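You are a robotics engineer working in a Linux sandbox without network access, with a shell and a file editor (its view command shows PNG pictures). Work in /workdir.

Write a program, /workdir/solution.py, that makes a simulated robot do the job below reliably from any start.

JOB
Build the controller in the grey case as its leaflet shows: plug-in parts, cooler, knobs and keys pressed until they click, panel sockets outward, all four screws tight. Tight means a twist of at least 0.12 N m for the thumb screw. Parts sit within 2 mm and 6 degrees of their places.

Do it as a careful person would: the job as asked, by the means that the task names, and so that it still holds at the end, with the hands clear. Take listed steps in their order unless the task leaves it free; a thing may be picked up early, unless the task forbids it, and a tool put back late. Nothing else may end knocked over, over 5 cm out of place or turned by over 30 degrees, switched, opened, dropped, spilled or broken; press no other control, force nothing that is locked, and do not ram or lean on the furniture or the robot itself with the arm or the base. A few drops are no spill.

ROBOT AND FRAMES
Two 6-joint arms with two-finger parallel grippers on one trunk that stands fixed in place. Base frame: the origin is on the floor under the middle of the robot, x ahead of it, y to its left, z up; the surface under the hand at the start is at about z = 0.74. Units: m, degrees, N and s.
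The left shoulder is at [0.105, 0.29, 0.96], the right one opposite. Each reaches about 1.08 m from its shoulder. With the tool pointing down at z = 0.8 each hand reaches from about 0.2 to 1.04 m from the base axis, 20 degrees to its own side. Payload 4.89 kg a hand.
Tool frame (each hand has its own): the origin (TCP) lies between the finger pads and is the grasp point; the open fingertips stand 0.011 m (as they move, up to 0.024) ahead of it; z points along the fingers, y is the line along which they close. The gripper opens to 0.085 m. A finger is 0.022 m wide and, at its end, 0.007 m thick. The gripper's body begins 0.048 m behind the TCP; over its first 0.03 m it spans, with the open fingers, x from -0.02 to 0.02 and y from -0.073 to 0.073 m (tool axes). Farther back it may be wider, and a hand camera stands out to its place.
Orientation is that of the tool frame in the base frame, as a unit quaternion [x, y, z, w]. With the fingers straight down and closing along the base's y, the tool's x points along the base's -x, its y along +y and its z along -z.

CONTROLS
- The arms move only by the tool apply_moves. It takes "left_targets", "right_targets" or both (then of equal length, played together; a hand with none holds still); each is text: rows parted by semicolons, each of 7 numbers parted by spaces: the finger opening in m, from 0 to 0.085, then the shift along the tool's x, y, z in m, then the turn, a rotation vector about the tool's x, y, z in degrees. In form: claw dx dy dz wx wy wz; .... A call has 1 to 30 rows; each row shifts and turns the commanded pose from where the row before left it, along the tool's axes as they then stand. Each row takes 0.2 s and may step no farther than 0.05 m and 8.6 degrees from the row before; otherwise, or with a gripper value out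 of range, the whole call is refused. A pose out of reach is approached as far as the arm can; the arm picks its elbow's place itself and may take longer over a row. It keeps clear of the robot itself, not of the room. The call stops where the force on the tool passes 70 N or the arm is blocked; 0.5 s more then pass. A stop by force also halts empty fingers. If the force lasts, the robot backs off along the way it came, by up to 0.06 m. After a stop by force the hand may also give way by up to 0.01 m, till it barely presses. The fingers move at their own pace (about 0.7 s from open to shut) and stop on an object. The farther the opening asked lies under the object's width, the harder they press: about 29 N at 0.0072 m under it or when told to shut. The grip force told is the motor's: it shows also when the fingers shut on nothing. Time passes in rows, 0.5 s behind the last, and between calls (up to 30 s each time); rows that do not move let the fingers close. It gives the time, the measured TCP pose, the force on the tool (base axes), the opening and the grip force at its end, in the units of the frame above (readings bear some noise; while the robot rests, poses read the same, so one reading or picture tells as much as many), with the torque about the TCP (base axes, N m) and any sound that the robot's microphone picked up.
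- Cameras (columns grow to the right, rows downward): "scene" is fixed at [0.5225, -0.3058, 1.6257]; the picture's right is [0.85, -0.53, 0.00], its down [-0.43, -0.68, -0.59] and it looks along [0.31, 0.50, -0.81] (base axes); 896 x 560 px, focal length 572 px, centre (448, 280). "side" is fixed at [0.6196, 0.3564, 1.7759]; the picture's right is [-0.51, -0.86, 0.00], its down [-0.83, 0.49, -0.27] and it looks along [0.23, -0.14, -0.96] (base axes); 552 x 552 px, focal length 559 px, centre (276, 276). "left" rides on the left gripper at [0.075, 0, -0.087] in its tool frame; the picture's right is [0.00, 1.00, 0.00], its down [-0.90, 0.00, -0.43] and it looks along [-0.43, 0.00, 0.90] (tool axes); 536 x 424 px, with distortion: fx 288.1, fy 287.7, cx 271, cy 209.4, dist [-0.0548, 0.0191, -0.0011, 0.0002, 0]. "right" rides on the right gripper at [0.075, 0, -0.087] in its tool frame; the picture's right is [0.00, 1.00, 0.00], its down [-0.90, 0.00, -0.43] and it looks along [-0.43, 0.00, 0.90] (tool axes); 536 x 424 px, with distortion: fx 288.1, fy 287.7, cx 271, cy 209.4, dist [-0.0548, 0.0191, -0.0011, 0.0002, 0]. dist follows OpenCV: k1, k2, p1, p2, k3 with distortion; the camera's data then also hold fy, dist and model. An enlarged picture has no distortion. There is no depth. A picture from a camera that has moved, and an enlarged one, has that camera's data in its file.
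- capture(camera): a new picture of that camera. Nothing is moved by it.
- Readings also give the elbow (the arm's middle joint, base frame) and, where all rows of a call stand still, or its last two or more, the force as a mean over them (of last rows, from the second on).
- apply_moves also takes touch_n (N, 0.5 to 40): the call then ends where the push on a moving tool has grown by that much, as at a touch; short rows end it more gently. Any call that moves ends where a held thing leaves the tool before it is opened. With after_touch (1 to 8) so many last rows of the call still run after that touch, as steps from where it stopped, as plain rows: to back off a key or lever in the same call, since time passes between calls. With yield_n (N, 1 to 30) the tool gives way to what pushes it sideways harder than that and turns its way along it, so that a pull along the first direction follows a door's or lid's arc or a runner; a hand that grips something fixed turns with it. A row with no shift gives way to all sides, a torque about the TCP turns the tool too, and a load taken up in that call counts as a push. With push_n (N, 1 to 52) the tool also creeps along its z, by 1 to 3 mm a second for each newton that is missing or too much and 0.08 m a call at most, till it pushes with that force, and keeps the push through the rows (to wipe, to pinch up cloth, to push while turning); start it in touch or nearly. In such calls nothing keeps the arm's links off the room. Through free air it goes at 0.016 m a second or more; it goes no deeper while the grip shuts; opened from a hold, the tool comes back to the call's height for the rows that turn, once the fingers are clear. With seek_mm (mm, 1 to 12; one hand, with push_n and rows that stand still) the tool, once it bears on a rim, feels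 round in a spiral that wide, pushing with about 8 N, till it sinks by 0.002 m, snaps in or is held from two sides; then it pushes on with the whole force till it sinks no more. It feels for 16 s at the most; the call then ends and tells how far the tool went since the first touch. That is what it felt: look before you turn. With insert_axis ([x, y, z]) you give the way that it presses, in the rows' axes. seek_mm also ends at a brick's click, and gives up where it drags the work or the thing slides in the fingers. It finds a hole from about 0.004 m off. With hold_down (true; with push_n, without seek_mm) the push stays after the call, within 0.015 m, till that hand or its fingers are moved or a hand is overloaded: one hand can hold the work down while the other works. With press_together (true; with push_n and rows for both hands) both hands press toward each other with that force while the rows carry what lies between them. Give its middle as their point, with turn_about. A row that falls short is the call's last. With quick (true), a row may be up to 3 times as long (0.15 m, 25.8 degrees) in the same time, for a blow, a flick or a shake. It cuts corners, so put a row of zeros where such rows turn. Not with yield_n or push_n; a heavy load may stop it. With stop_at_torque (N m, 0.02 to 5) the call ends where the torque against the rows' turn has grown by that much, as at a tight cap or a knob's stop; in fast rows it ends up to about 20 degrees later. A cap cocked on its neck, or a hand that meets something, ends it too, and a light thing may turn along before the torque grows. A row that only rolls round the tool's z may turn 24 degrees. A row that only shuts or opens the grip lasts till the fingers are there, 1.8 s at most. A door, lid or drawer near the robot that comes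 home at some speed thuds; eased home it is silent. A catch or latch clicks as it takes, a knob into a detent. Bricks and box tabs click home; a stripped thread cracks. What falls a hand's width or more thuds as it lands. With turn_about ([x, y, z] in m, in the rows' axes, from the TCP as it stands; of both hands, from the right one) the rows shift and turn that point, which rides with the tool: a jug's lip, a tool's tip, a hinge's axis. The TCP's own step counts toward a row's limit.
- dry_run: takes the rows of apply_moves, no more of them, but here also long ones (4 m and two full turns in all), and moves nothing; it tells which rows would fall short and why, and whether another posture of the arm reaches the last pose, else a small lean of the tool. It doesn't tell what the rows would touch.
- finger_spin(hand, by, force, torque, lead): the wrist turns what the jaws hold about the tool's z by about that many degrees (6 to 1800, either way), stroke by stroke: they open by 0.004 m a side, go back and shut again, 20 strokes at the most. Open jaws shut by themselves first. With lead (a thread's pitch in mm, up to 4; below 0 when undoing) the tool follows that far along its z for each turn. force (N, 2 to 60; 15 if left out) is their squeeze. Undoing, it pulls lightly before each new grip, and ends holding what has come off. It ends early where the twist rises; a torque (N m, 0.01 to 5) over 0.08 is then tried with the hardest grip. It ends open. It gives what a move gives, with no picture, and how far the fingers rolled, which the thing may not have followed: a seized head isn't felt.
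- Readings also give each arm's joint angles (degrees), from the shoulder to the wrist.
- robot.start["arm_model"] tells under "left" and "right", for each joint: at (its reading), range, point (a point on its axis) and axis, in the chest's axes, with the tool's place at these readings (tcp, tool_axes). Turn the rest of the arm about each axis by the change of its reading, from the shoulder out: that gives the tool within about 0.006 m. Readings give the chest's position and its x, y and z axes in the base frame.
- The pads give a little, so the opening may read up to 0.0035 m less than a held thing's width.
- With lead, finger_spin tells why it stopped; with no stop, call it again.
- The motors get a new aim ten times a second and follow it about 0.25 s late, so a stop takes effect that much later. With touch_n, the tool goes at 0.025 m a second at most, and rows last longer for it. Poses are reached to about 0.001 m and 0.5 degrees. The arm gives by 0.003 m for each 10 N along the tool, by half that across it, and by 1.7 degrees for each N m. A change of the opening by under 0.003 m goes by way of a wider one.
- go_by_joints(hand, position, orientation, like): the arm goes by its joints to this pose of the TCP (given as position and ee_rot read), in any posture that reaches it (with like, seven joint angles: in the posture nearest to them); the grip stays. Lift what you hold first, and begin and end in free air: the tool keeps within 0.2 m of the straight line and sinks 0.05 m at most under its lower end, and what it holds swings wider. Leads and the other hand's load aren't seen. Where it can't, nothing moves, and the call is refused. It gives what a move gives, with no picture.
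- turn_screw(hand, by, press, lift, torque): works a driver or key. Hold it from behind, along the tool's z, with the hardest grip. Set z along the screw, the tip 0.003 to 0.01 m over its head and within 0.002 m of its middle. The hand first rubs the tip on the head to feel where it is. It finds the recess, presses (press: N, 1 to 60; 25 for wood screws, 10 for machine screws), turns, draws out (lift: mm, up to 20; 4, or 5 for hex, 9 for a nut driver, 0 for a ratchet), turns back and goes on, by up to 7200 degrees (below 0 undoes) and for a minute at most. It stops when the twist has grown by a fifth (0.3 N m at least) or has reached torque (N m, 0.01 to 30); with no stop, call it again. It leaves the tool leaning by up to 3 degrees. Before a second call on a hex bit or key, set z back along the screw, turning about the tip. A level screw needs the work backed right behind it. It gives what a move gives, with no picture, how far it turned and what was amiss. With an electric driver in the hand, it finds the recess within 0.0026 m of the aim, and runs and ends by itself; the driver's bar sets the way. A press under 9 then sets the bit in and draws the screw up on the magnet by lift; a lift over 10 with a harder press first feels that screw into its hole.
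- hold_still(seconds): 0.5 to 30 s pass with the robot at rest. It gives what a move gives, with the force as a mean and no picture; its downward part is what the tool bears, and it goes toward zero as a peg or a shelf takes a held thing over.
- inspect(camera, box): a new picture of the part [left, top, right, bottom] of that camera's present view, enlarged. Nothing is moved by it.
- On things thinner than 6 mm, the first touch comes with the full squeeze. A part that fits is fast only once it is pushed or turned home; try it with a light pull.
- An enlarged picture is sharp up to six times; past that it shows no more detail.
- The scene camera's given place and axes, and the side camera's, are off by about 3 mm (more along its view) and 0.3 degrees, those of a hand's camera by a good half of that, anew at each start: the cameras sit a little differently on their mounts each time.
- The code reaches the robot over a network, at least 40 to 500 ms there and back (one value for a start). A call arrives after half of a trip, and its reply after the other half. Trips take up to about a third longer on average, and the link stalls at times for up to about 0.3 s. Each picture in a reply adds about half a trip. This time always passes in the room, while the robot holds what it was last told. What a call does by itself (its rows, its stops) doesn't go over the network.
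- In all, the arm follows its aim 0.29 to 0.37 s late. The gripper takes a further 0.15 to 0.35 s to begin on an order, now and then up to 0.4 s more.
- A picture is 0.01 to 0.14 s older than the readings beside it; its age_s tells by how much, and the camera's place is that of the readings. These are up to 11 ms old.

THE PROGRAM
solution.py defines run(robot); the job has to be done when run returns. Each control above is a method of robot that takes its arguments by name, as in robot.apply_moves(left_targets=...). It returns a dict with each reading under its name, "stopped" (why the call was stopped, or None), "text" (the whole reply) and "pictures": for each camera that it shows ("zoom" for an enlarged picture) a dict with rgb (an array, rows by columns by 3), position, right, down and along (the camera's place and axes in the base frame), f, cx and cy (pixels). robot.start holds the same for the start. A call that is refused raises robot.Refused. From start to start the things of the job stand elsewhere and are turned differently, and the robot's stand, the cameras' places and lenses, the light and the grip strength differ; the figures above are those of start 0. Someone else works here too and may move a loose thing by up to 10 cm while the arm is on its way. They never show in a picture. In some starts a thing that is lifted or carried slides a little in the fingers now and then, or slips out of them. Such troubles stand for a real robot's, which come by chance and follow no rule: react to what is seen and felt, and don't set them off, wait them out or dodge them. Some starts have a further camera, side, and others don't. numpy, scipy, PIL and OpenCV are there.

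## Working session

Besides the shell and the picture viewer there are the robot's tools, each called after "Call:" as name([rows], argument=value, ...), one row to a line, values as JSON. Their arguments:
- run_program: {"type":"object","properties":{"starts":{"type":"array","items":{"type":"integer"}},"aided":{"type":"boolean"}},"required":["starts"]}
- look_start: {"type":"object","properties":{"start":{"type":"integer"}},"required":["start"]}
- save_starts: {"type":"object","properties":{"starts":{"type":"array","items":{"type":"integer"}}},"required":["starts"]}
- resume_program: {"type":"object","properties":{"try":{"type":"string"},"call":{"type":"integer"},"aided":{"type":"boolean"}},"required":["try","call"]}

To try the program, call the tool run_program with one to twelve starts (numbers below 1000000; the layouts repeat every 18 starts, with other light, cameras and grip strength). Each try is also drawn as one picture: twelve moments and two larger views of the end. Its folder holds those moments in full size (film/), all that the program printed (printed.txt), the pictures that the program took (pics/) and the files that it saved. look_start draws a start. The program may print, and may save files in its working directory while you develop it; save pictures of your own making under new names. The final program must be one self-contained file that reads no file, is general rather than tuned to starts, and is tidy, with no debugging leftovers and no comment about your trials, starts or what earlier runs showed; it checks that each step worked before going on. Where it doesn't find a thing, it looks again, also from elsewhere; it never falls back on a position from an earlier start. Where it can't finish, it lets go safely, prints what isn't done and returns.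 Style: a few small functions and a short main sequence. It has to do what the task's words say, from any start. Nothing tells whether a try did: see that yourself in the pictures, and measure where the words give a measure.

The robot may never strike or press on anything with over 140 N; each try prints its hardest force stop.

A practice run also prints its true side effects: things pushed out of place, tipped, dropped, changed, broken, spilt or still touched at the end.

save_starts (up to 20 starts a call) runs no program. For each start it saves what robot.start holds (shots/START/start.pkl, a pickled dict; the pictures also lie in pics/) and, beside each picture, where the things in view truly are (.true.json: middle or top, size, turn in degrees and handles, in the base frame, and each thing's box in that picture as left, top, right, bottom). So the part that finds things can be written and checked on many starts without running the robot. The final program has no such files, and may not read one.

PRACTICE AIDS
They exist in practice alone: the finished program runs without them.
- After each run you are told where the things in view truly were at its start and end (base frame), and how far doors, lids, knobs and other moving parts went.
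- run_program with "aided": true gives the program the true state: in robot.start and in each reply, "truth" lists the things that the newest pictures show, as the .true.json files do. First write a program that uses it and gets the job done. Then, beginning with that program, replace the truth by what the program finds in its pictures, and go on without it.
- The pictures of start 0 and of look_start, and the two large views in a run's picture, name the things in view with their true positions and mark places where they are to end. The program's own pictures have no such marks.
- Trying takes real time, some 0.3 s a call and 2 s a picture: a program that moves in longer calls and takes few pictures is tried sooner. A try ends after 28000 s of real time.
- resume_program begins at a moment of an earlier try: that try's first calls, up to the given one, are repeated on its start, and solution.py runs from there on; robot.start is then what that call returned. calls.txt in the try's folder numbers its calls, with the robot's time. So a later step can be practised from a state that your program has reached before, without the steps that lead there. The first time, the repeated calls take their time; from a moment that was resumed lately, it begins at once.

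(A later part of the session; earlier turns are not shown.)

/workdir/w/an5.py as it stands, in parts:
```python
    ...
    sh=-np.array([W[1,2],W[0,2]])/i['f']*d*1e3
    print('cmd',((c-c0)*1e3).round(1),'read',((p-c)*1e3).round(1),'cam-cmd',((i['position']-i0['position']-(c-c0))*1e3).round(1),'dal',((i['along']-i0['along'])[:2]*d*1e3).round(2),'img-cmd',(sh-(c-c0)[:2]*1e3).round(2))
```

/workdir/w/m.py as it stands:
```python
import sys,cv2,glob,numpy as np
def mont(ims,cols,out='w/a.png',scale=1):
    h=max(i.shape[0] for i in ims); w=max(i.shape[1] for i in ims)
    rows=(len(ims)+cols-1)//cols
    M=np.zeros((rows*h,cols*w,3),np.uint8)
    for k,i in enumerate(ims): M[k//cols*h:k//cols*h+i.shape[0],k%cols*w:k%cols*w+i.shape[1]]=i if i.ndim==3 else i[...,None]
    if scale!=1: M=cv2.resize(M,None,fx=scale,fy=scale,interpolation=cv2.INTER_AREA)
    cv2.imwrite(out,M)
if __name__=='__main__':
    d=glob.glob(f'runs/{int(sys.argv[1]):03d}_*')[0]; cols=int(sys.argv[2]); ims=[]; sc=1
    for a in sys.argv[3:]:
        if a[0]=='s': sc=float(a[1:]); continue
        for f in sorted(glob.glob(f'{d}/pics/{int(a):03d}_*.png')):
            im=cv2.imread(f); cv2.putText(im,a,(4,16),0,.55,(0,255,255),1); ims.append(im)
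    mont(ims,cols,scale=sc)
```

Call:
run_program(starts=[3])

```text
start 3: the program ran to its end; ended at 192 s after 140 calls; force stops 0; side effects: none; picture: runs/009_start3/film.png
truly, at the start (base frame, m): controller case middle [0.824, 0.205, 0.764], turned -89.0 degrees; main board middle [0.683, 0.474, 0.78], turned -86.0 degrees; case fan middle [0.956, 0.444, 0.763], turned -67.0 degrees; input panel middle [0.93, -0.032, 0.764], turned -99.0 degrees; output panel middle [0.973, -0.039, 0.764], turned -99.0 degrees; controller cover middle [0.722, -0.057, 0.764], turned -78.0 degrees; plug-in relay middle [0.869, 0.511, 0.761], turned 23.0 degrees; power brick middle [0.887, 0.467, 0.759], turned -67.0 degrees; radio card middle [0.918, 0.532, 0.761], turned -67.0 degrees; input card middle [0.937, 0.488, 0.761], turned 113.0 degrees; backup battery middle [0.906, 0.423, 0.762], turned -67.0 degrees; processor cooler middle [0.819, 0.479, 0.764], turned -67.0 degrees; key cap middle [0.84, 0.431, 0.759], turned -67.0 degrees; key cap middle [0.854, 0.396, 0.759], turned -67.0 degrees; thumb screw middle [0.895, 0.061, 0.754], turned -99.0 degrees; thumb screw middle [0.89, 0.028, 0.754], turned -99.0 degrees
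truly, at the end (base frame, m): controller case middle [0.824, 0.205, 0.764], turned -89.0 degrees; main board middle [0.683, 0.474, 0.78], turned -86.0 degrees; case fan middle [0.956, 0.444, 0.763], turned -67.0 degrees; input panel middle [0.93, -0.032, 0.764], turned -99.0 degrees; output panel middle [0.973, -0.039, 0.764], turned -99.0 degrees; controller cover middle [0.722, -0.057, 0.764], turned -78.0 degrees; plug-in relay middle [0.869, 0.511, 0.761], turned 23.0 degrees; power brick middle [0.887, 0.467, 0.759], turned -67.0 degrees; radio card middle [0.918, 0.532, 0.761], turned -67.0 degrees; input card middle [0.937, 0.488, 0.761], turned 113.0 degrees; backup battery middle [0.906, 0.423, 0.762], turned -67.0 degrees; processor cooler middle [0.819, 0.479, 0.764], turned -67.0 degrees; key cap middle [0.84, 0.431, 0.759], turned -67.0 degrees; key cap middle [0.854, 0.396, 0.759], turned -67.0 degrees; thumb screw middle [0.895, 0.061, 0.754], turned -99.0 degrees; thumb screw middle [0.89, 0.028, 0.754], turned -99.0 degrees
 0.39 -0.45] sd [0.34 0.51 0.36]
    -0.5,0.6,-0.3 -0.2,1.0,-0.1 -0.3,1.0,-0.7 -1.1,1.1,-0.3 -0.2,-0.2,-0.9 -0.2,-0.1,0.0 -0.1,1.0,-0.8 -0.0,0.5,-0.2 -0.2,0.4,-0.1 0.4,0.3,-0.2 -0.1,0.3,-0.5 -0.8,-0.4,-0.3 -0.3,-0.5,-0.6 -0.2,0.5,-1.3
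touch 1 row dt 0.94 mean [-0.1   0.29 -0.67] sd [0.41 0.32 0.73]
    -0.3,0.5,-0.4 -0.1,0.5,-2.1 -0.2,0.4,-1.1 -1.2,0.6,-1.6 -0.1,0.2,-0.8 -0.2,0.2,-1.4 -0.3,0.2,-0.1 -0.1,1.2,-0.9 -0.4,0.2,-0.9 -0.0,0.0,-0.9 0.4,0.1,0.1 0.3,0.0,0.2 0.5,0.0,0.0 0.3,0.0,0.5
touch 6 rows dt 2.09 mean [-0.18  0.51 -0.63] sd [0.46 0.37 0.45]
    -0.6,0.9,-0.3 0.5,0.5,-0.4 -0.7,0.7,-0.1 -0.1,0.5,-0.9 -0.3,0.4,-0.2 -0.4,0.6,-0.9 -0.3,1.5,-1.1 -0.3,0.3,-0.6 -0.7,0.4,-0.5 0.5,0.1,-0.4 0.6,0.0,-1.0 0.4,0.1,0.2 -0.7,0.7,-1.2 -0.4,0.5,-1.4
touch long dt 2.31 mean [-0.16  0.29 -0.24] sd [0.51 0.44 0.36]
    -0.5,0.4,0.0 0.4,-0.4,-0.9 -0.7,0.6,-0.5 0.2,0.6,-0.5 0.3,0.5,-0.1 0.1,0.2,-0.3 -0.0,-0.2,0.5 0.3,0.0,-0.2 -1.2,1.2,-0.4 -0.5,0.0,0.0
yield dt 1.5 mean [-0.63  0.17 -0.1 ] sd [0.27 0.28 0.2 ]
    -1.0,-0.4,-0.1 -0.7,-0.2,0.1 -0.9,0.7,-0.2 -0.8,0.5,0.1 -0.9,0.5,-0.2 -0.8,0.3,0.0 -1.0,0.3,-0.2 -0.2,0.1,-0.2 -0.5,0.3,-0.4 -0.3,0.0,0.2 -0.5,0.1,-0.4 -0.3,0.1,0.0 -0.5,0.0,-0.3 -0.4,0.1,0.2
tiny dt 0.91 mean [-0.4   0.06 -0.07] sd [0.   0.05 0.04]
    -0.4,0.1,-0.0 -0.4,0.1,-0.0 -0.4,0.0,-0.0 -0.4,0.1,-0.0 -0.4,0.0,-0.0 -0.4,0.1,-0.1 -0.4,0.1,-0.1 -0.4,0.0,-0.1 -0.4,0.1,-0.1 -0.4,0.1,-0.1 -0.4,0.0,-0.1 -0.4,0.1,-0.1 -0.4,0.1,-0.1 -0.4,0.0,-0.1
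tiny touch dt 0.9 mean [-0.4   0.06 -0.21] sd [0.   0.05 0.04]
    -0.4,0.1,-0.1 -0.4,0.0,-0.2 -0.4,0.1,-0.2 -0.4,0.1,-0.2 -0.4,0.0,-0.2 -0.4,0.1,-0.2 -0.4,0.0,-0.2 -0.4,0.1,-0.2 -0.4,0.1,-0.2 -0.4,0.0,-0.2 -0.4,0.1,-0.2 -0.4,0.0,-0.3 -0.4,0.1,-0.3 -0.4,0.1,-0.3
creep dt 0.9 mean [-0.53  0.26 -0.22] sd [0.16 0.39 0.42]
    -0.4,0.0,0.2 -0.6,-0.2,-0.4 -0.8,0.0,-0.9 -0.7,0.0,-0.4 -0.5,1.0,0.1 -0.3,0.8,-0.3 -0.3,0.8,0.2 -0.3,0.8,0.7 -0.7,-0.1,-0.8 -0.7,0.0,-0.3 -0.5,0.2,-0.6 -0.5,0.2,-0.1 -0.6,0.1,-0.6 -0.5,0.1,-0.1
with still rows [[-0.4, -0.1, -0.5], [-0.8, -0.2, -1.2], [-0.5, -0.1, -0.8], [-0.9, -0.2, -1.4], [-0.8, -0.3, -0.6], [-0.9, -0.1, 0.2], [-0.4, 1.0, -0.7], [-0.7, 1.0, -0.5]]
push [ 0.5 -0.3  0.2] [ 0.5 -0.3 -3.1] None 185.5
push [ 0.5 -0.1  0. ] [ 0.2 -0.2 -3.9] None 187.7
push [ 0.1 -0.3  0. ] [ 0.2 -0.4 -2.8] None 189.9
push [-0.7 -0.2 -0.9] [-0.7 -0.4 -4.2] None 192.1
 t=192.1 p=[0.6993 0.1996 0.9258] err=[-0.7 -0.4  0. ] rot=[0. 0. 0.] f=[ 0.5  0.1 -0.3] tq=[ 0.01 -0.02 -0.04] gap=0.0852 gf=0.1 stop=None
```

```bash
cd /workdir; head -8 runs/009*/printed.txt
```

```text
plain 1 row dt 0.9 mean [-0.2   0.3   0.09] sd [0.37 0.44 0.47]
    -1.4,-0.1,-0.2 -0.3,0.0,-0.5 -0.3,-0.2,1.0 -0.0,-0.4,0.8 0.1,0.5,0.4 0.1,0.7,-0.3 -0.0,0.6,-0.4 -0.1,0.5,0.1 -0.3,0.7,0.3 -0.1,0.7,-0.7 -0.2,0.6,-0.1 0.2,0.6,0.3 -0.1,0.6,0.1 -0.4,-0.6,0.4
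plain 6 rows dt 2.11 mean [-0.27  0.39 -0.45] sd [0.34 0.51 0.36]
    -0.5,0.6,-0.3 -0.2,1.0,-0.1 -0.3,1.0,-0.7 -1.1,1.1,-0.3 -0.2,-0.2,-0.9 -0.2,-0.1,0.0 -0.1,1.0,-0.8 -0.0,0.5,-0.2 -0.2,0.4,-0.1 0.4,0.3,-0.2 -0.1,0.3,-0.5 -0.8,-0.4,-0.3 -0.3,-0.5,-0.6 -0.2,0.5,-1.3
touch 1 row dt 0.94 mean [-0.1   0.29 -0.67] sd [0.41 0.32 0.73]
    -0.3,0.5,-0.4 -0.1,0.5,-2.1 -0.2,0.4,-1.1 -1.2,0.6,-1.6 -0.1,0.2,-0.8 -0.2,0.2,-1.4 -0.3,0.2,-0.1 -0.1,1.2,-0.9 -0.4,0.2,-0.9 -0.0,0.0,-0.9 0.4,0.1,0.1 0.3,0.0,0.2 0.5,0.0,0.0 0.3,0.0,0.5
touch 6 rows dt 2.09 mean [-0.18  0.51 -0.63] sd [0.46 0.37 0.45]
    -0.6,0.9,-0.3 0.5,0.5,-0.4 -0.7,0.7,-0.1 -0.1,0.5,-0.9 -0.3,0.4,-0.2 -0.4,0.6,-0.9 -0.3,1.5,-1.1 -0.3,0.3,-0.6 -0.7,0.4,-0.5 0.5,0.1,-0.4 0.6,0.0,-1.0 0.4,0.1,0.2 -0.7,0.7,-1.2 -0.4,0.5,-1.4
```

```bash
cd /workdir; cat > w/tools.py <<'E'
import numpy as np,cv2,json,glob,sys
from scipy.spatial.transform import Rotation as Rot
from m import mont
def Rz(d): return Rot.from_euler('z',d,degrees=True).as_matrix()
def load(run,idx=None,kind='zoom'):
    d=glob.glob(f'/workdir/runs/{run:03d}_*')[0]; out=[]
    for f in sorted(glob.glob(f'{d}/pics/*_{kind}.png')):
        i=int(f.split('/')[-1].split('_')[0])
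        if idx is not None and i not in idx: continue
        p={k:(np.array(v) if isinstance(v,list) else v) for k,v in json.load(open(f[:-3]+'json')).items()}
        p['rgb']=cv2.imread(f)[...,::-1].copy(); p['i']=i; out.append(p)
    return out
def cam(p,d=np.zeros(6)):
    M=np.array([p['right'],p['down'],p['along']]).T; U,_,V=np.linalg.svd(M); M=U@V
    return p['position']*1e3+M@d[:3], M@Rot.from_rotvec(d[3:],degrees=True).as_matrix()
def proj(p,X,d=np.zeros(6)):
    c,M=cam(p,d); v=(X-c)@M
    return v[...,:2]/v[...,2:]*p['f']+[p['cx']-.5,p['cy']-.5]
def ortho(pics,o,yaw,z,ext,res,d=np.zeros(6),tick=10):
    x0,x1,y0,y1=ext
    xs=np.arange(x0,x1,res); ys=np.arange(y1,y0,-res)
    G=np.stack([*np.meshgrid(xs,ys),np.full((len(ys),len(xs)),z)],-1)@Rz(yaw).T+o
    out=np.zeros(G.shape,np.uint8); best=np.zeros(G.shape[:2])
    for p in pics:
        uv=proj(p,G,d).astype(np.float32); h,w=p['rgb'].shape[:2]
        m=np.minimum(np.minimum(uv[...,0],w-1-uv[...,0]),np.minimum(uv[...,1],h-1-uv[...,1]))
        im=cv2.remap(p['rgb'],uv[...,0],uv[...,1],cv2.INTER_LINEAR); k=m>best; out[k]=im[k]; best[k]=m[k]
    out=out[...,::-1].copy()
    if tick:
        for x in range(int(np.ceil(x0/tick))*tick,int(x1)+1,tick):
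            u=int(round((x-x0)/res)); cv2.putText(out,str(x),(u+2,12),0,.4,(0,255,255),1)
            for y in range(int(np.ceil(y0/tick))*tick,int(y1)+1,tick):
                v=int(round((y1-y)/res)); cv2.drawMarker(out,(u,v),(0,255,255),0,5); cv2.putText(out,str(y),(2,v-2),0,.4,(0,255,255),1)
    return out
E
cat > w/cal4.py <<'E'
from tools import *
from scipy.optimize import least_squares
P=load(4); V=[P[i*6:i*6+6] for i in range(4)]
o=np.array([683,474,755.6]); yaw=-86
ext=(-90,90,-60,60); res=.125
O=[ortho(v,o,yaw,0,ext,res,tick=0) for v in V]
def vias(im):
    g=im[...,2].astype(np.float32); r=cv2.GaussianBlur(g,(0,0),2.5)-cv2.GaussianBlur(g,(0,0),5)
    ring=cv2.dilate(cv2.GaussianBlur(g,(0,0),1),cv2.circle(np.zeros((25,25),np.uint8),(12,12),11,1,1))
    ys,xs=np.nonzero((r==cv2.dilate(r,np.ones((15,15))))&(cv2.GaussianBlur(g,(0,0),1.5)-ring>25)); out=[]
    for x,y in zip(xs,ys):
        w=np.clip(g[y-8:y+9,x-8:x+9]-ring[y,x],0,None)
        if w.shape!=(17,17): continue
        w=np.minimum(w,w.max()*.7); k=np.arange(-8,9); out.append([ext[0]+(x+(w.sum(0)@k)/w.sum())*res,ext[3]-(y+(w.sum(1)@k)/w.sum())*res,0])
    return np.array(out)
S=[vias(i) for i in O]; print([len(s) for s in S])
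obs=[];pts=[]
for a in S[0]:
    ob=[(0,a)]
    for k in (1,2,3):
        dd=np.linalg.norm(S[k]-a,axis=1)
        if dd.min()<3.2 and np.sort(dd)[1]>4.5: ob.append((k,S[k][dd.argmin()]))
    if len(ob)>=3:
        for k,b in ob: obs.append((len(pts),k,proj(V[k][0],Rz(yaw)@b+o)))
        pts.append(a[:2])
print(len(pts))
def f(x):
    X=np.c_[x[7:].reshape(-1,2),np.full(len(pts),x[6])]@Rz(yaw).T+o
    U=[proj(v[0],X,x[:6]) for v in V]
    return np.r_[np.concatenate([U[k][i]-uv for i,k,uv in obs]),x[:3]/2*.5,x[3:6]/.2*.5]
r=least_squares(f,np.r_[np.zeros(7),np.ravel(pts)],loss='cauchy',f_scale=.7); print(r.x[:7].round(3),np.median(abs(r.fun)))
print(np.sqrt(np.diag(np.linalg.inv(r.jac.T@r.jac))[:7])*.5)
cv2.imwrite('a.png',ortho(V[0],o,yaw,r.x[6],ext,res,r.x[:6]))
E
cd w; python3 cal4.py
```

```text
[63, 49, 61, 52]
31
[  0.728  -1.436 -10.247   0.024  -0.191   0.117  -0.311] 0.22166882506184038
[0.17548045 0.13308999 1.71565587 0.03417806 0.04567837 0.08096865
 0.0637963 ]
```

View /workdir/w/a.png

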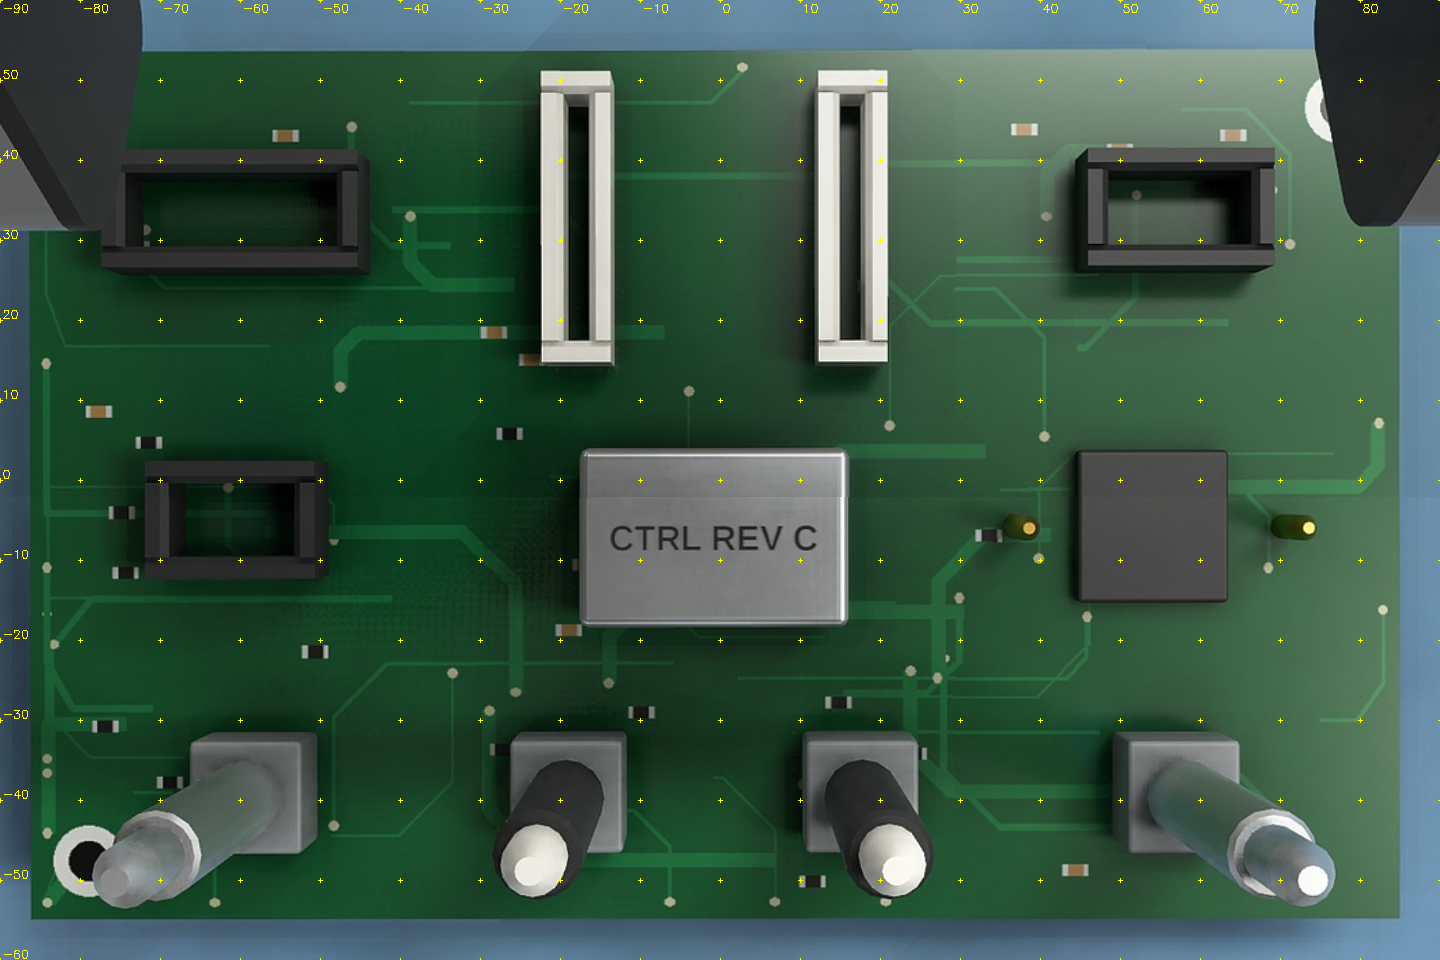

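```bash
cd /workdir/w; cat > pfit.py <<'E'
from tools import *
from scipy.optimize import least_squares
def seg(a,b,n=8,pol=0):
    a=np.array(a,float);b=np.array(b,float); t=np.linspace(.12,.88,n)[:,None]
    return np.c_[a+(b-a)*t,np.tile((b-a)/np.linalg.norm(b-a),(n,1)),np.full(n,pol)]
def rect(x,y,z,w,h,n=8,pol=0,sides=(0,1,2,3)):
    c=[(x-w/2,y-h/2,z),(x+w/2,y-h/2,z),(x+w/2,y+h/2,z),(x-w/2,y+h/2,z)]
    return np.vstack([seg(c[i],c[(i+1)%4],n,pol) for i in sides])
def ring(x,y,z,r,n=16,pol=0):
    a=np.arange(n)*2*np.pi/n
    return np.c_[x+r*np.cos(a),y+r*np.sin(a),np.full(n,z),-np.sin(a),np.cos(a),np.zeros(n),np.full(n,pol)]
def hidden(X,c,boxes):
    if not len(boxes): return np.zeros(len(X),bool)
    B=np.array(boxes,float); lo=np.c_[B[:,0]-B[:,2]/2,B[:,1]-B[:,3]/2,B[:,4]]; hi=np.c_[B[:,0]+B[:,2]/2,B[:,1]+B[:,3]/2,B[:,5]]
    D=c-X; D/=np.linalg.norm(D,axis=1)[:,None]; D=D+1e-9
    a=(lo[None]-X[:,None])/D[:,None]; b=(hi[None]-X[:,None])/D[:,None]
    t0=np.maximum(np.minimum(a,b).max(2),0); t1=np.maximum(a,b).min(2)
    return (t1>t0+.8).any(1)
def world(E,o):
    R=Rz(o[3]); return E[:,:3]@R.T+o[:3],E[:,3:6]@R.T
def measure(p,uv,n,pol,rng):
    if 'g' not in p: p['g']=cv2.GaussianBlur(p['rgb'].astype(np.float32),(0,0),.8)
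    s=np.arange(-rng-1,rng+1.01,.5); t=np.c_[n[:,1],-n[:,0]]; prof=0
    for k in(-2,0,2):
        q=(uv+k*t)[:,None]+s[None,:,None]*n[:,None]; prof=prof+cv2.remap(p['g'],q[...,0].astype(np.float32),q[...,1].astype(np.float32),cv2.INTER_LINEAR)/3
    d=prof[:,2:]-prof[:,:-2]; g=np.linalg.norm(d,axis=2); g=np.where(pol[:,None]*d.sum(2)<0,0,g); s=s[1:-1]
    k=(g*np.exp(-.5*(s/rng*1.2)**2))[:,1:-1].argmax(1)+1; i=np.arange(len(k))
    for _ in range(2): k=np.clip(k+(g[i,k+1]>g[i,k])-1*(g[i,k-1]>g[i,k]),1,len(s)-2)
    a,b,c=g[i,k-1],g[i,k],g[i,k+1]
    return s[k]+.25*np.clip((a-c)/np.minimum(a-2*b+c,-1e-6),-1,1),b
def pfit(pics,model,par,fixed=(),rngs=(12,8,5,3,3),boxes=None,show=True,gmin=5):
    "par: dict; model(par)->list of (edges,pose(4),boxes)"
    names=[k for k in par if k not in fixed]; x0=np.array([par[k] for k in names],float)
    def ev(x):
        q=dict(par); q.update(zip(names,x)); d=np.array([q.get('d%d'%i,0) for i in range(6)])
        return q,d,model(q)
    def pr(p,X,d,q): 
        c=np.array([p['cx']-.5,p['cy']-.5]); return (proj(p,X,d)-c)*(1+q.get('fs',0)/100)+c
    x=x0.copy()
    for rng in rngs:
        q,d,ms=ev(x); obs=[]
        W=[world(E,o) for E,o,B in ms]; X=np.vstack([w[0] for w in W]); T=np.vstack([w[1] for w in W]); pol=np.concatenate([E[:,6] for E,o,B in ms])
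        for p in pics:
            c,_=cam(p,d); hid=np.zeros(len(X),bool)
            for E,o,B in ms: hid|=hidden((X-o[:3])@Rz(o[3]),(c-o[:3])@Rz(o[3]),B)
            uv=pr(p,X,d,q); t=pr(p,X+.1*T,d,q)-uv; t/=np.linalg.norm(t,axis=1)[:,None]; n=np.c_[t[:,1],-t[:,0]]
            h,w=p['rgb'].shape[:2]; k=np.nonzero(~hid&(uv>5).all(1)&(uv<[w-5,h-5]).all(1))[0]
            if not len(k): continue
            s,g=measure(p,uv[k],n[k],pol[k],rng); ok=g>gmin
            obs.append((p,k[ok],(uv[k]+s[:,None]*n[k])[ok],n[k][ok]))
        def f(x):
            q,d,ms=ev(x); X=np.vstack([world(E,o)[0] for E,o,B in ms])
            return np.r_[np.concatenate([((pr(p,X[k],d,q)-m)*n).sum(1) for p,k,m,n in obs]),(x-x0)*.05]
        r=least_squares(f,x,loss='cauchy',f_scale=max(.6,rng/5),max_nfev=12); x=r.x
    q,d,ms=ev(x); sd=np.sqrt(np.diag(np.linalg.inv(r.jac.T@r.jac)))*.6
    if show: print('med',np.median(abs(r.fun)).round(2),len(r.fun),' '.join(f'{k}={v:.2f}({s:.2f})' for k,v,s in zip(names,x,sd)))
    X=np.vstack([world(E,o)[0] for E,o,B in ms]); ims={}
    for p,k,m,n in obs:
        im=p['rgb'][...,::-1].copy(); uv=pr(p,X[k],d,q); e=abs(((uv-m)*n).sum(1))
        for u,ee in zip(uv,e): cv2.circle(im,(int(u[0]*8),int(u[1]*8)),10,(0,255,0) if ee<1 else (0,0,255),-1,cv2.LINE_AA,3)
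        ims[p['i']]=im
    return q,ims
class A(dict): __getattr__=dict.__getitem__
E
cat > fb.py <<'E'
from pfit import *
P=load(4)
def model(q):
    q=A(q); E=[rect(0,0,0,164,104,20)]
    for s in(1,-1):
        E+=[ring(s*q.hx,s*q.hy,0,q.hr,pol=1),ring(s*q.hx,s*q.hy,0,q.hi,pol=-1)]
        E+=[rect(s*q.cx,q.cy,q.cz,q.cw,q.cl,pol=1)]
        E+=[ring(s*q.s1,q.sy,q.sz1,q.sr1),ring(s*q.s2,q.sy,q.sz2,q.sr2),ring(q.px+s*q.pd,q.py,q.pz,q.pr,8,pol=1)]
        for x in(q.s1,q.s2): E+=[rect(s*x,q.sy,q.bz,q.bw,q.bw,4)]
    E+=[rect(q.ax,q.ay,q.az,q.aw,q.ah),rect(q.px,q.py,q.qz,q.qw,q.qw)]
    B=[(q.ax,q.ay,q.aw,q.ah,0,q.az)]+[(x,q.sy,9,9,0,44) for x in(-54,-18,18,54)]+[(x,q.sy,q.bw,q.bw,0,q.bz) for x in(-54,-18,18,54)]
    for n in 'uvw':
        x,y,w,h=[q[n+k] for k in 'xywh']; E+=[rect(x,y,q.kz,w,h),rect(x,y,0,w,h)]; B+=[(x,y,w,h,0,q.kz)]
    return [(np.vstack(E),np.array([q.X,q.Y,q.Z,q.yaw]),B)]
par=dict(X=682.6,Y=474.6,Z=755.4,yaw=-85.9,d0=.73,d1=-1.44,d2=-1.2,d3=.02,d4=-.19,d5=.12,fs=0,hx=75,hy=45,hr=4.2,hi=2.4,cx=16,cy=30.5,cz=7,cw=8,cl=34,s1=18,s2=54,sy=-36,sz1=48,sz2=51.4,sr1=1.2,sr2=1.2,px=52,py=-5,pd=16,pz=9,pr=.7,bz=8,bw=13,ax=0,ay=-6,az=14,aw=30,ah=20,qz=1.5,qw=18,kz=7,ux=-56,uy=32,uw=30,uh=13,vx=54,vy=32,vw=22,vh=13,wx=-56,wy=-4,ww=20,wh=13)
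q,ims=pfit(P,model,par,rngs=(14,10,8,5,3,3))
k=sorted(ims); mont([ims[i] for i in k[:6]+k[12:18]],4,'a.png',.75)
E
time python3 fb.py
```

```text
med 0.36 3210 X=682.40(0.01) Y=474.68(0.01) Z=755.62(0.03) yaw=-85.86(0.03) d0=0.52(0.06) d1=-1.19(0.04) d2=-0.77(0.18) d3=0.07(0.01) d4=-0.14(0.02) d5=0.03(0.03) fs=-0.36(0.09) hx=74.99(0.02) hy=45.00(0.02) hr=4.26(0.02) hi=2.39(0.02) cx=15.98(0.01) cy=31.00(0.02) cz=7.23(0.03) cw=8.10(0.02) cl=33.65(0.02) s1=17.01(0.01) s2=54.01(0.02) sy=-35.98(0.02) sz1=47.32(0.04) sz2=51.33(0.04) sr1=1.33(0.01) sr2=1.34(0.01) px=52.13(0.02) py=-4.97(0.02) pd=16.04(0.02) pz=9.19(0.03) pr=0.63(0.01) bz=8.03(0.05) bw=12.79(0.03) ax=-0.15(0.02) ay=-5.99(0.02) az=15.09(0.04) aw=29.11(0.03) ah=18.87(0.02) qz=1.99(0.03) qw=17.39(0.02) kz=7.20(0.03) ux=-56.03(0.02) uy=31.95(0.02) uw=29.63(0.03) uh=13.62(0.03) vx=54.00(0.02) vy=32.02(0.02) vw=21.66(0.03) vh=13.63(0.03) wx=-56.00(0.02) wy=-4.04(0.02) ww=19.59(0.02) wh=13.60(0.02)
real	0m17.262s
user	0m21.496s
sys	0m0.572s
```

View /workdir/w/a.png

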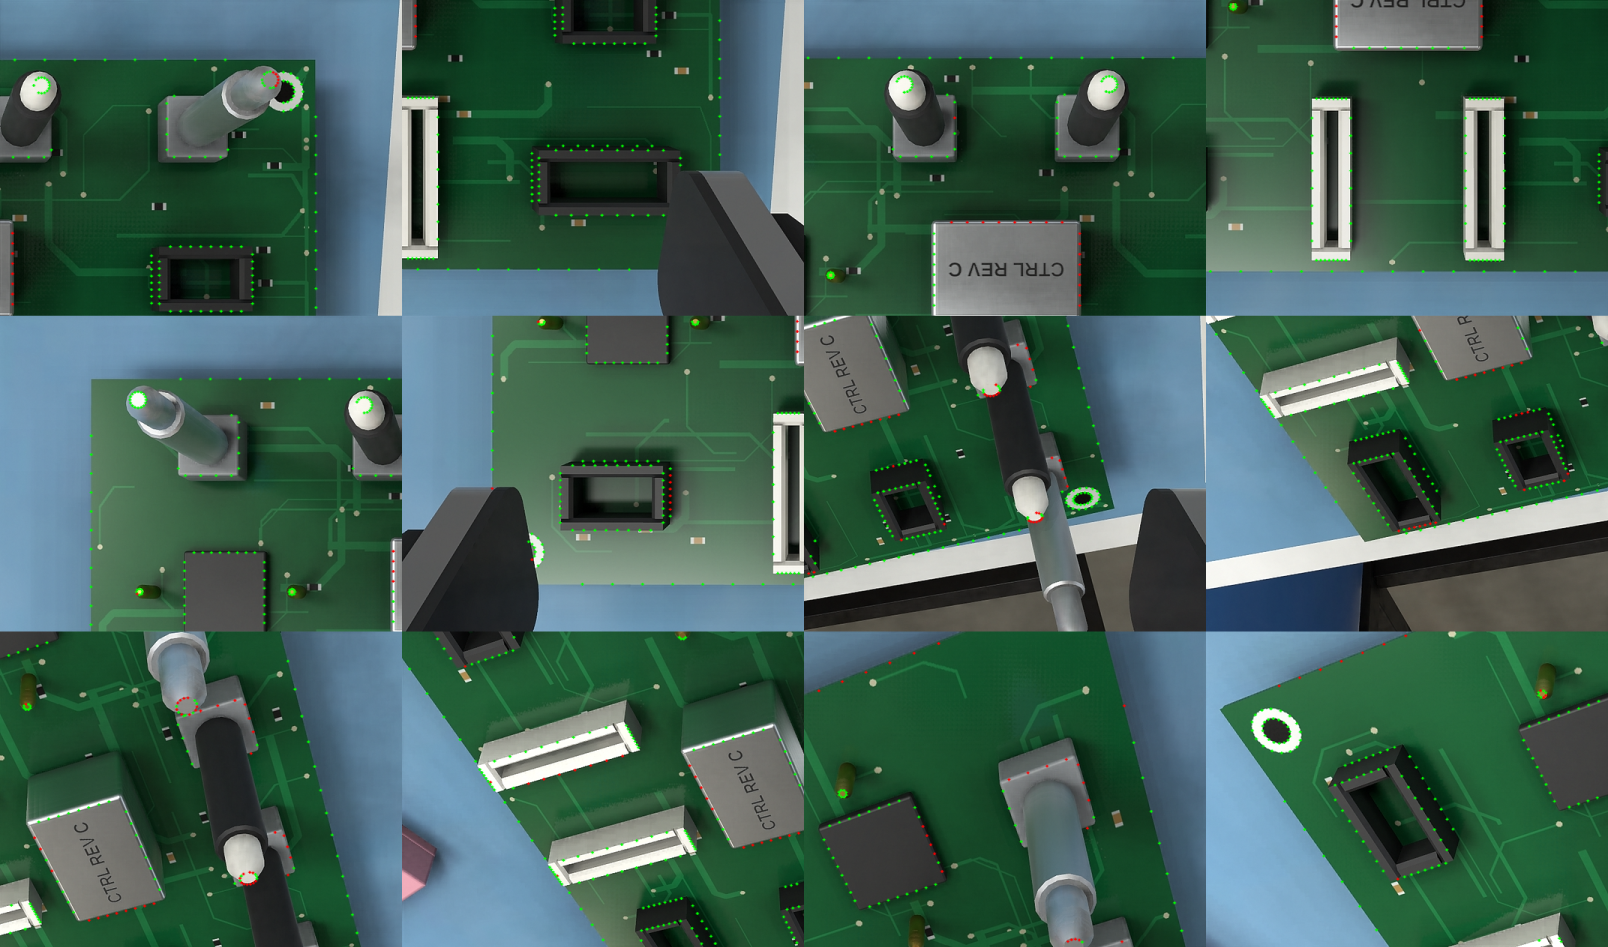

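```bash
cd /workdir/w; cat > oc.py <<'E'
from tools import *
P=load(5); V=[p for p in P if p['i']<=10]
o=np.array([807,179,740.]); yaw=-112
a=ortho(V,o,yaw,48,(-105,105,-80,-40),.14); b=ortho(V,o,yaw,9,(-105,105,-80,60),.14)
cv2.imwrite('a.png',np.vstack([b,a])[200:])
E
python3 oc.py
```

```text
(no output)
```

View /workdir/w/a.png

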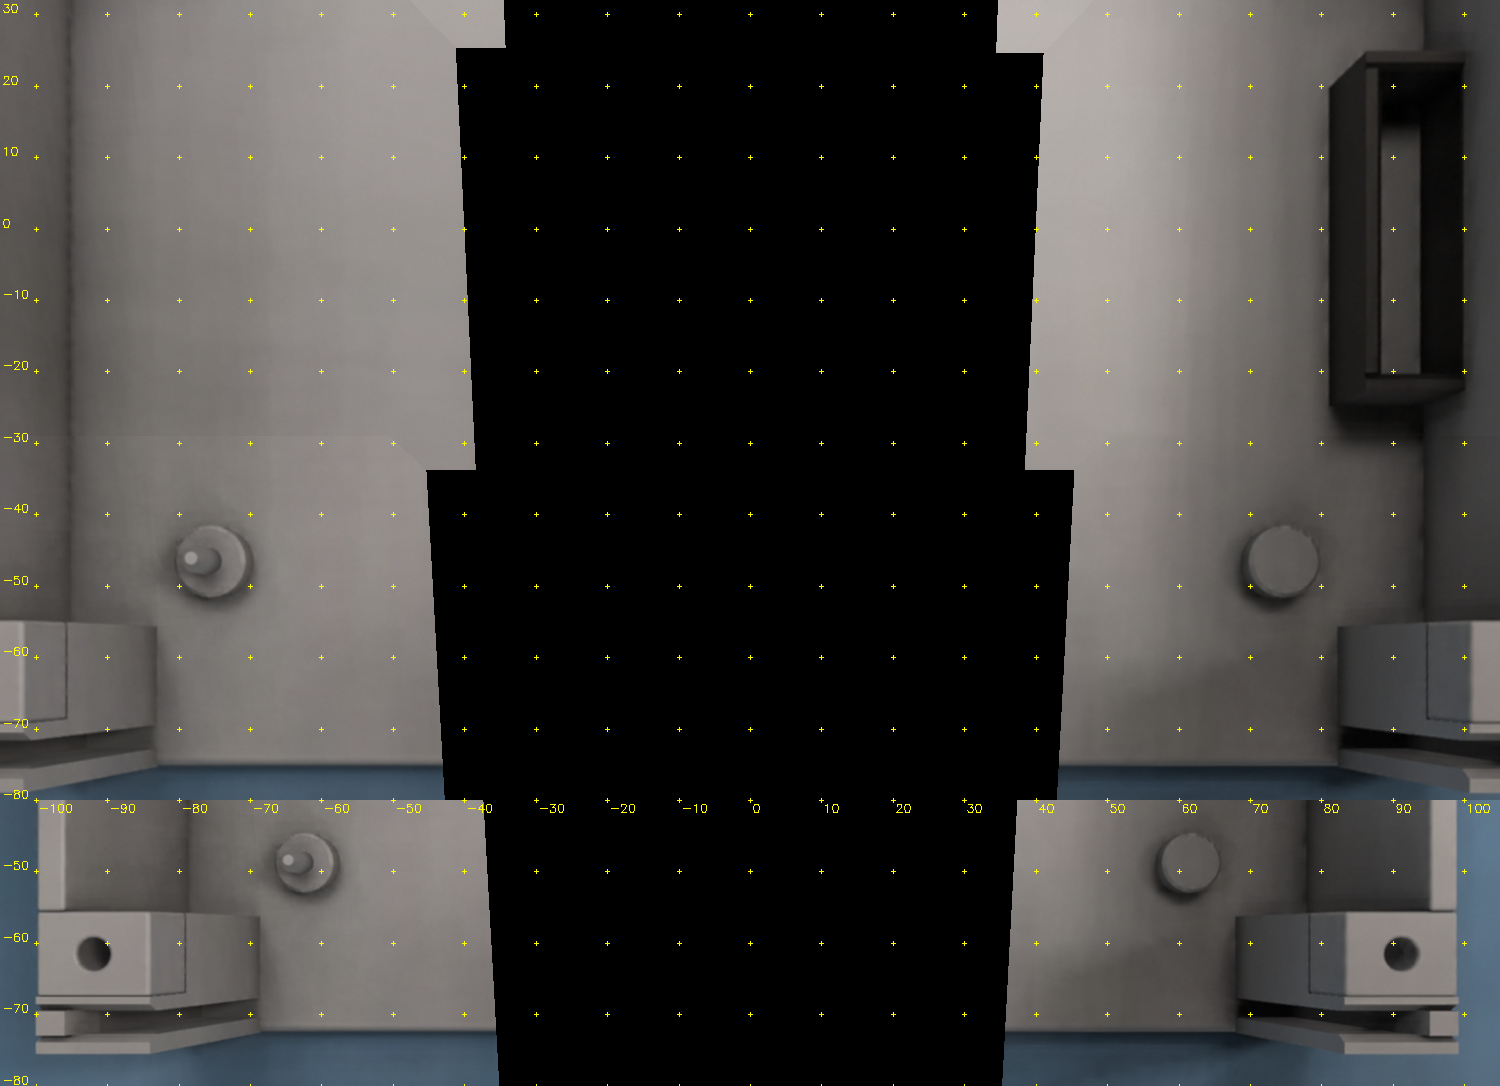

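```bash
cd /workdir/w; cat > fc.py <<'E'
from pfit import *
P=[p for p in load(5) if p['i']<=22]
def model(q):
    q=A(q); E=[];B=[]
    for s in(1,-1):
        E+=[seg((s*100,-54,48),(s*100,54,48),20),seg((s*q.wi,-54,48),(s*q.wi,54,48),20),seg((-80,s*74,q.fz),(80,s*74,q.fz),20)]
        B+=[(s*98,0,4,148,0,48)]
        for t in(1,-1):
            E+=[ring(s*q.hx,t*q.hy,48,q.hr,pol=-1),ring(s*75,t*45,q.sz,q.sr)]
            E+=[seg((s*q.pi,t*56,48),(s*q.pi,t*66,48),5),seg((s*100,t*56,48),(s*100,t*66,48),5),seg((s*85,t*q.py,48),(s*96,t*q.py,48),5),seg((s*85,t*74,48),(s*99,t*74,48),5)]
            E+=[seg((s*85,t*q.c1,48),(s*96,t*q.c1,48),5),seg((s*85,t*q.c2,48),(s*96,t*q.c2,48),5),seg((s*q.ce,t*69,48),(s*q.ce,t*71,48),3)]
            E+=[seg((s*q.pi,t*q.py,5),(s*q.pi,t*q.py,45),8),seg((s*q.pi,t*74,5),(s*q.pi,t*74,45),8),seg((s*q.pi,t*q.g1,8),(s*q.pi,t*q.g1,40),8),seg((s*q.pi,t*q.g2,8),(s*q.pi,t*q.g2,40),8)]
            B+=[(s*92,t*61,16,14,0,48),(s*92,t*73,16,2,0,48)]
        E+=[ring(s*75,s*45,q.tz,q.tr,10,pol=1)]
    E+=[rect(q.fx,q.fy,q.ft,q.fw,q.fl),rect(q.fx,q.fy,q.fz,q.fw,q.fl)]; B+=[(q.fx,q.fy,q.fw,q.fl,0,q.ft)]
    return [(np.vstack(E),np.array([q.X,q.Y,q.Z,q.yaw]),B)]
par=dict(X=805.8,Y=179.8,Z=740,yaw=-112.05,d0=0,d1=0,d2=-1,d3=0,d4=0,d5=0,fs=0,wi=96,fz=3,hx=92,hy=60.5,hr=2.4,sz=7.5,sr=5,pi=84,py=54.3,c1=67.5,c2=72.7,ce=96,g1=68.5,g2=71.5,tz=15,tr=.9,fx=89.5,fy=0,ft=17,fw=13,fl=44)
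q,ims=pfit(P,model,par,fixed=['Z'],rngs=(20,14,10,8,5,3,3),gmin=3)
k=sorted(ims); mont([ims[i] for i in k],4,'a.png',.75)
E
time python3 fc.py
```

```text
med 0.28 1153 X=806.27(0.02) Y=179.54(0.02) yaw=-112.17(0.02) d0=0.41(0.07) d1=1.36(0.07) d2=0.29(0.24) d3=0.13(0.02) d4=-0.14(0.02) d5=0.13(0.02) fs=-0.62(0.12) wi=96.23(0.02) fz=5.20(0.09) hx=92.12(0.03) hy=60.00(0.02) hr=2.36(0.01) sz=10.55(0.04) sr=4.86(0.02) pi=84.10(0.02) py=54.06(0.02) c1=67.08(0.03) c2=72.44(0.03) ce=96.24(0.04) g1=68.16(0.02) g2=71.45(0.02) tz=18.29(0.05) tr=0.83(0.02) fx=88.09(0.08) fy=-1.11(0.06) ft=23.58(0.13) fw=9.44(0.08) fl=40.84(0.06)
real	0m8.808s
user	0m13.586s
sys	0m0.200s
```

View /workdir/w/a.png

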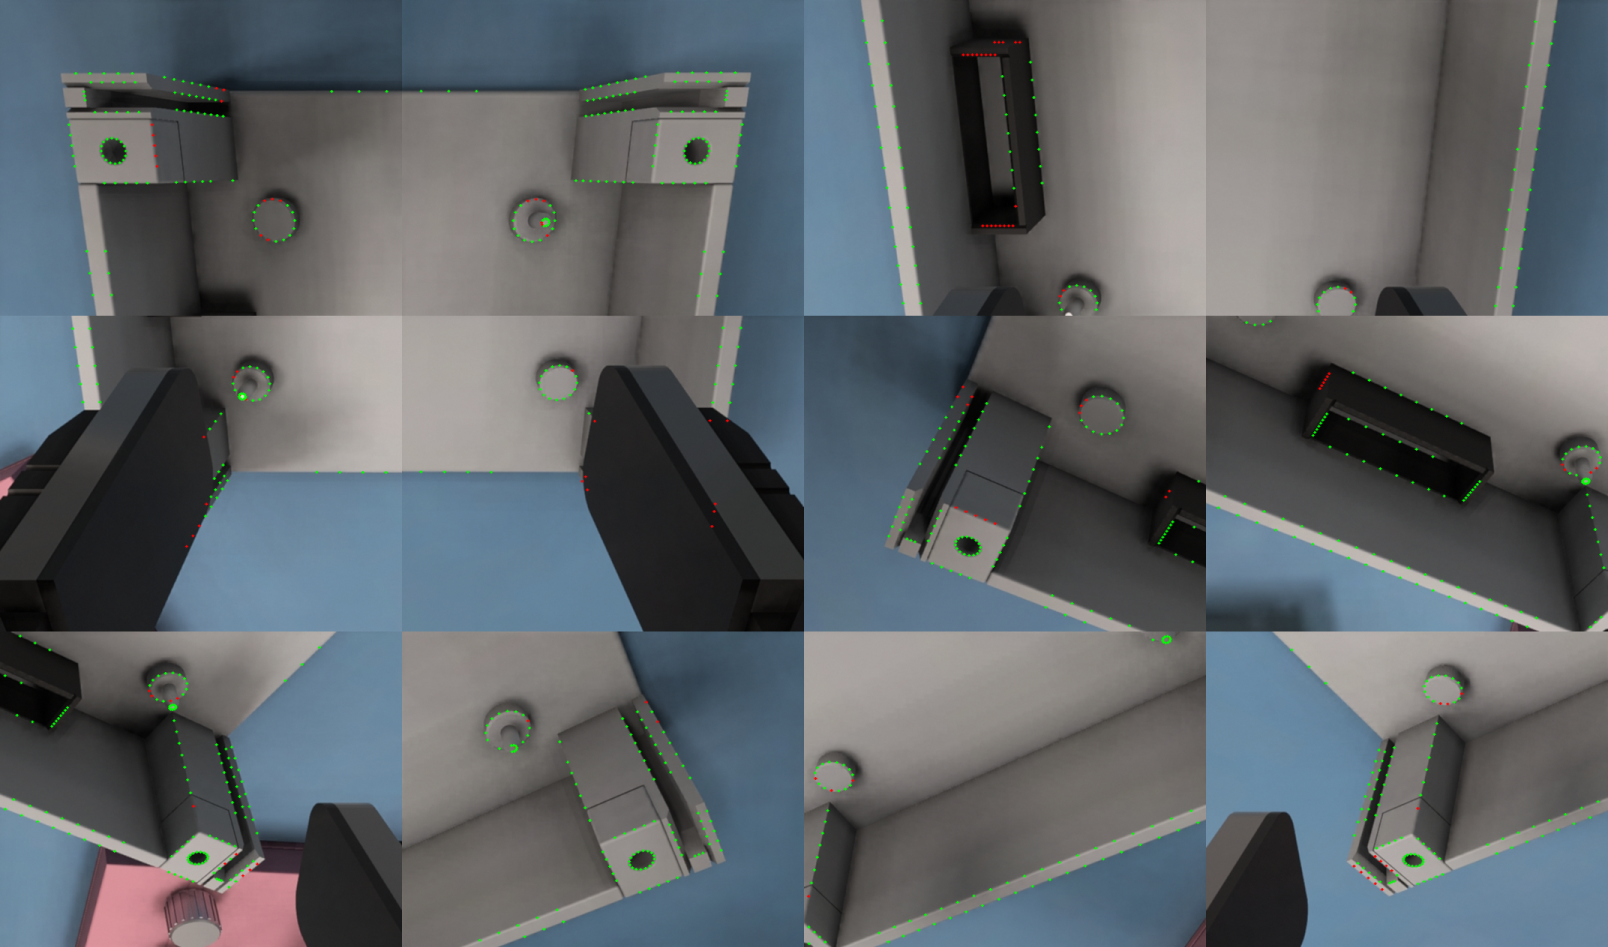

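```bash
cd /workdir/w; cat > fp.py <<'E'
from pfit import *
P=[p for p in load(5) if 26<=p['i']<=59]
D=dict(d0=0.41,d1=1.36,d2=0.29,d3=0.13,d4=-0.14,d5=0.13,fs=-0.62)
o=np.array([903,453,740.]);yaw=-70
T={'co':(836,468),'kg':(854,419),'kr':(867,384),'re':(887,498),'br':(903,453),'ba':(920,408),'cb':(937,516),'cr':(954,471),'fa':(971,426)}
par=dict(X=902.8,Y=453.3,Z=740,yaw=-70,**D)
for k,v in T.items():
    l=Rz(-yaw)@[v[0]-903,v[1]-453,0]; par[k+'x'],par[k+'y']=l[:2]
par.update(rew=16,reh=21,rez=36,rlw=9,rlh=6,brw=32,brh=20,brz=32,blw=24,blh=14,kr=7.5,kz=26,cw=2.5,cl=36,cz=35,faz=43,cow=22,coh=22,coz=35,cof=1.2,er=4.5,ez=16.5,ei=1.5,ed=16,ft=13.5,baz=38,baw=22,bah=8,bdz=27,bdw=29,bdh=15.5,fw=10,fl=40)
def model(q):
    q=A(q);E=[];B=[]
    def box(x,y,w,h,z0,z1,vert=True):
        E.append(rect(x,y,z1,w,h)); B.append((x,y,w,h,z0,z1))
        if vert:
            for s in(1,-1):
                for t in(1,-1): E.append(seg((x+s*w/2,y+t*h/2,z0),(x+s*w/2,y+t*h/2,z1),5))
    box(q.rex,q.rey,q.rew,q.reh,14,q.rez); E.append(rect(q.rex,q.rey,q.rez,q.rlw,q.rlh,pol=1))
    box(q.brx,q.bry,q.brw,q.brh,14,q.brz); E.append(rect(q.brx,q.bry,q.brz,q.blw,q.blh,pol=1))
    box(q.cbx,q.cby,q.cw,q.cl,14,q.cz); box(q.crx,q.cry,q.cw,q.cl,14,q.cz); box(q.fax,q.fay,q.fw,q.fl,14,q.faz)
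    for k in('kg','kr'): E.append(ring(q[k+'x'],q[k+'y'],q.kz,q.kr,24))
    for i in range(6): E.append(rect(q.cox+(i-2.5)/5*(q.cow-q.cof),q.coy,q.coz,q.cof,q.coh,pol=1,sides=(1,3)))
    for s in(1,-1):
        E+=[ring(q.cox+s*q.ed,q.coy,q.ez,q.er),ring(q.cox+s*q.ed,q.coy,q.ez,q.ei,pol=-1)]
        for t in(1,-1): E.append(seg((q.cox+s*q.cow/2,q.coy+t*q.coh/2,16),(q.cox+s*q.cow/2,q.coy+t*q.coh/2,q.coz),5))
        E.append(seg((q.cox+s*q.cow/2,q.coy-10,q.ft+2),(q.cox+s*q.cow/2,q.coy+10,q.ft+2),5))
    B.append((q.cox,q.coy,q.cow,q.coh,14,q.coz-1))
    B.append((q.bax,q.bay,27,13,14,36))
    return [(np.vstack(E),np.array([q.X,q.Y,q.Z,q.yaw]),B)]
q,ims=pfit(P,model,par,fixed=['Z','X','Y',*D],rngs=(20,14,10,8,5,3,3),gmin=3)
k=sorted(ims); m=[ims[i] for i in k[:9]]
d=np.array([D['d%d'%i] for i in range(6)])
for i in(7,14):
    p=load(5,[i]); p[0]['f']*=.9938
    im=ortho(p,np.array([806.27,179.54,740]),-112.17,23,(65,115,-28,28),.132,d,5); m.append((np.clip(im/90,0,1)**.8*255).astype(np.uint8))
mont(m,4,'a.png',.8)
E
time python3 fp.py
```

```text
med 0.49 1832 yaw=-69.69(0.03) cox=-37.50(0.03) coy=-58.04(0.02) kgx=14.68(0.04) kgy=-57.94(0.02) krx=52.74(0.04) kry=-58.02(0.04) rex=-47.52(0.01) rey=-0.08(0.03) brx=0.44(0.01) bry=-0.06(0.01) bax=48.10(12.00) bay=0.58(12.00) cbx=-47.52(0.03) cby=54.02(0.03) crx=0.51(0.03) cry=54.00(0.02) fax=48.47(0.03) fay=53.92(0.03) rew=14.72(0.04) reh=20.87(0.04) rez=36.37(0.01) rlw=9.99(0.03) rlh=6.04(0.04) brw=31.68(0.03) brh=19.04(0.03) brz=32.36(0.02) blw=23.98(0.04) blh=12.96(0.02) kr=7.21(0.01) kz=26.02(0.03) cw=2.28(0.03) cl=35.91(0.02) cz=35.15(0.01) faz=43.11(0.01) cow=21.65(0.02) coh=21.76(0.05) coz=35.15(0.01) cof=1.10(0.01) er=4.54(0.02) ez=17.39(0.03) ei=1.76(0.02) ed=15.96(0.02) ft=14.75(0.04) baz=38.00(12.00) baw=22.00(12.00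) bah=8.00(12.00) bdz=27.00(12.00) bdw=29.00(12.00) bdh=15.50(12.00) fw=9.61(0.03) fl=39.69(0.04)
real	0m25.036s
user	0m31.558s
sys	0m0.616s
```

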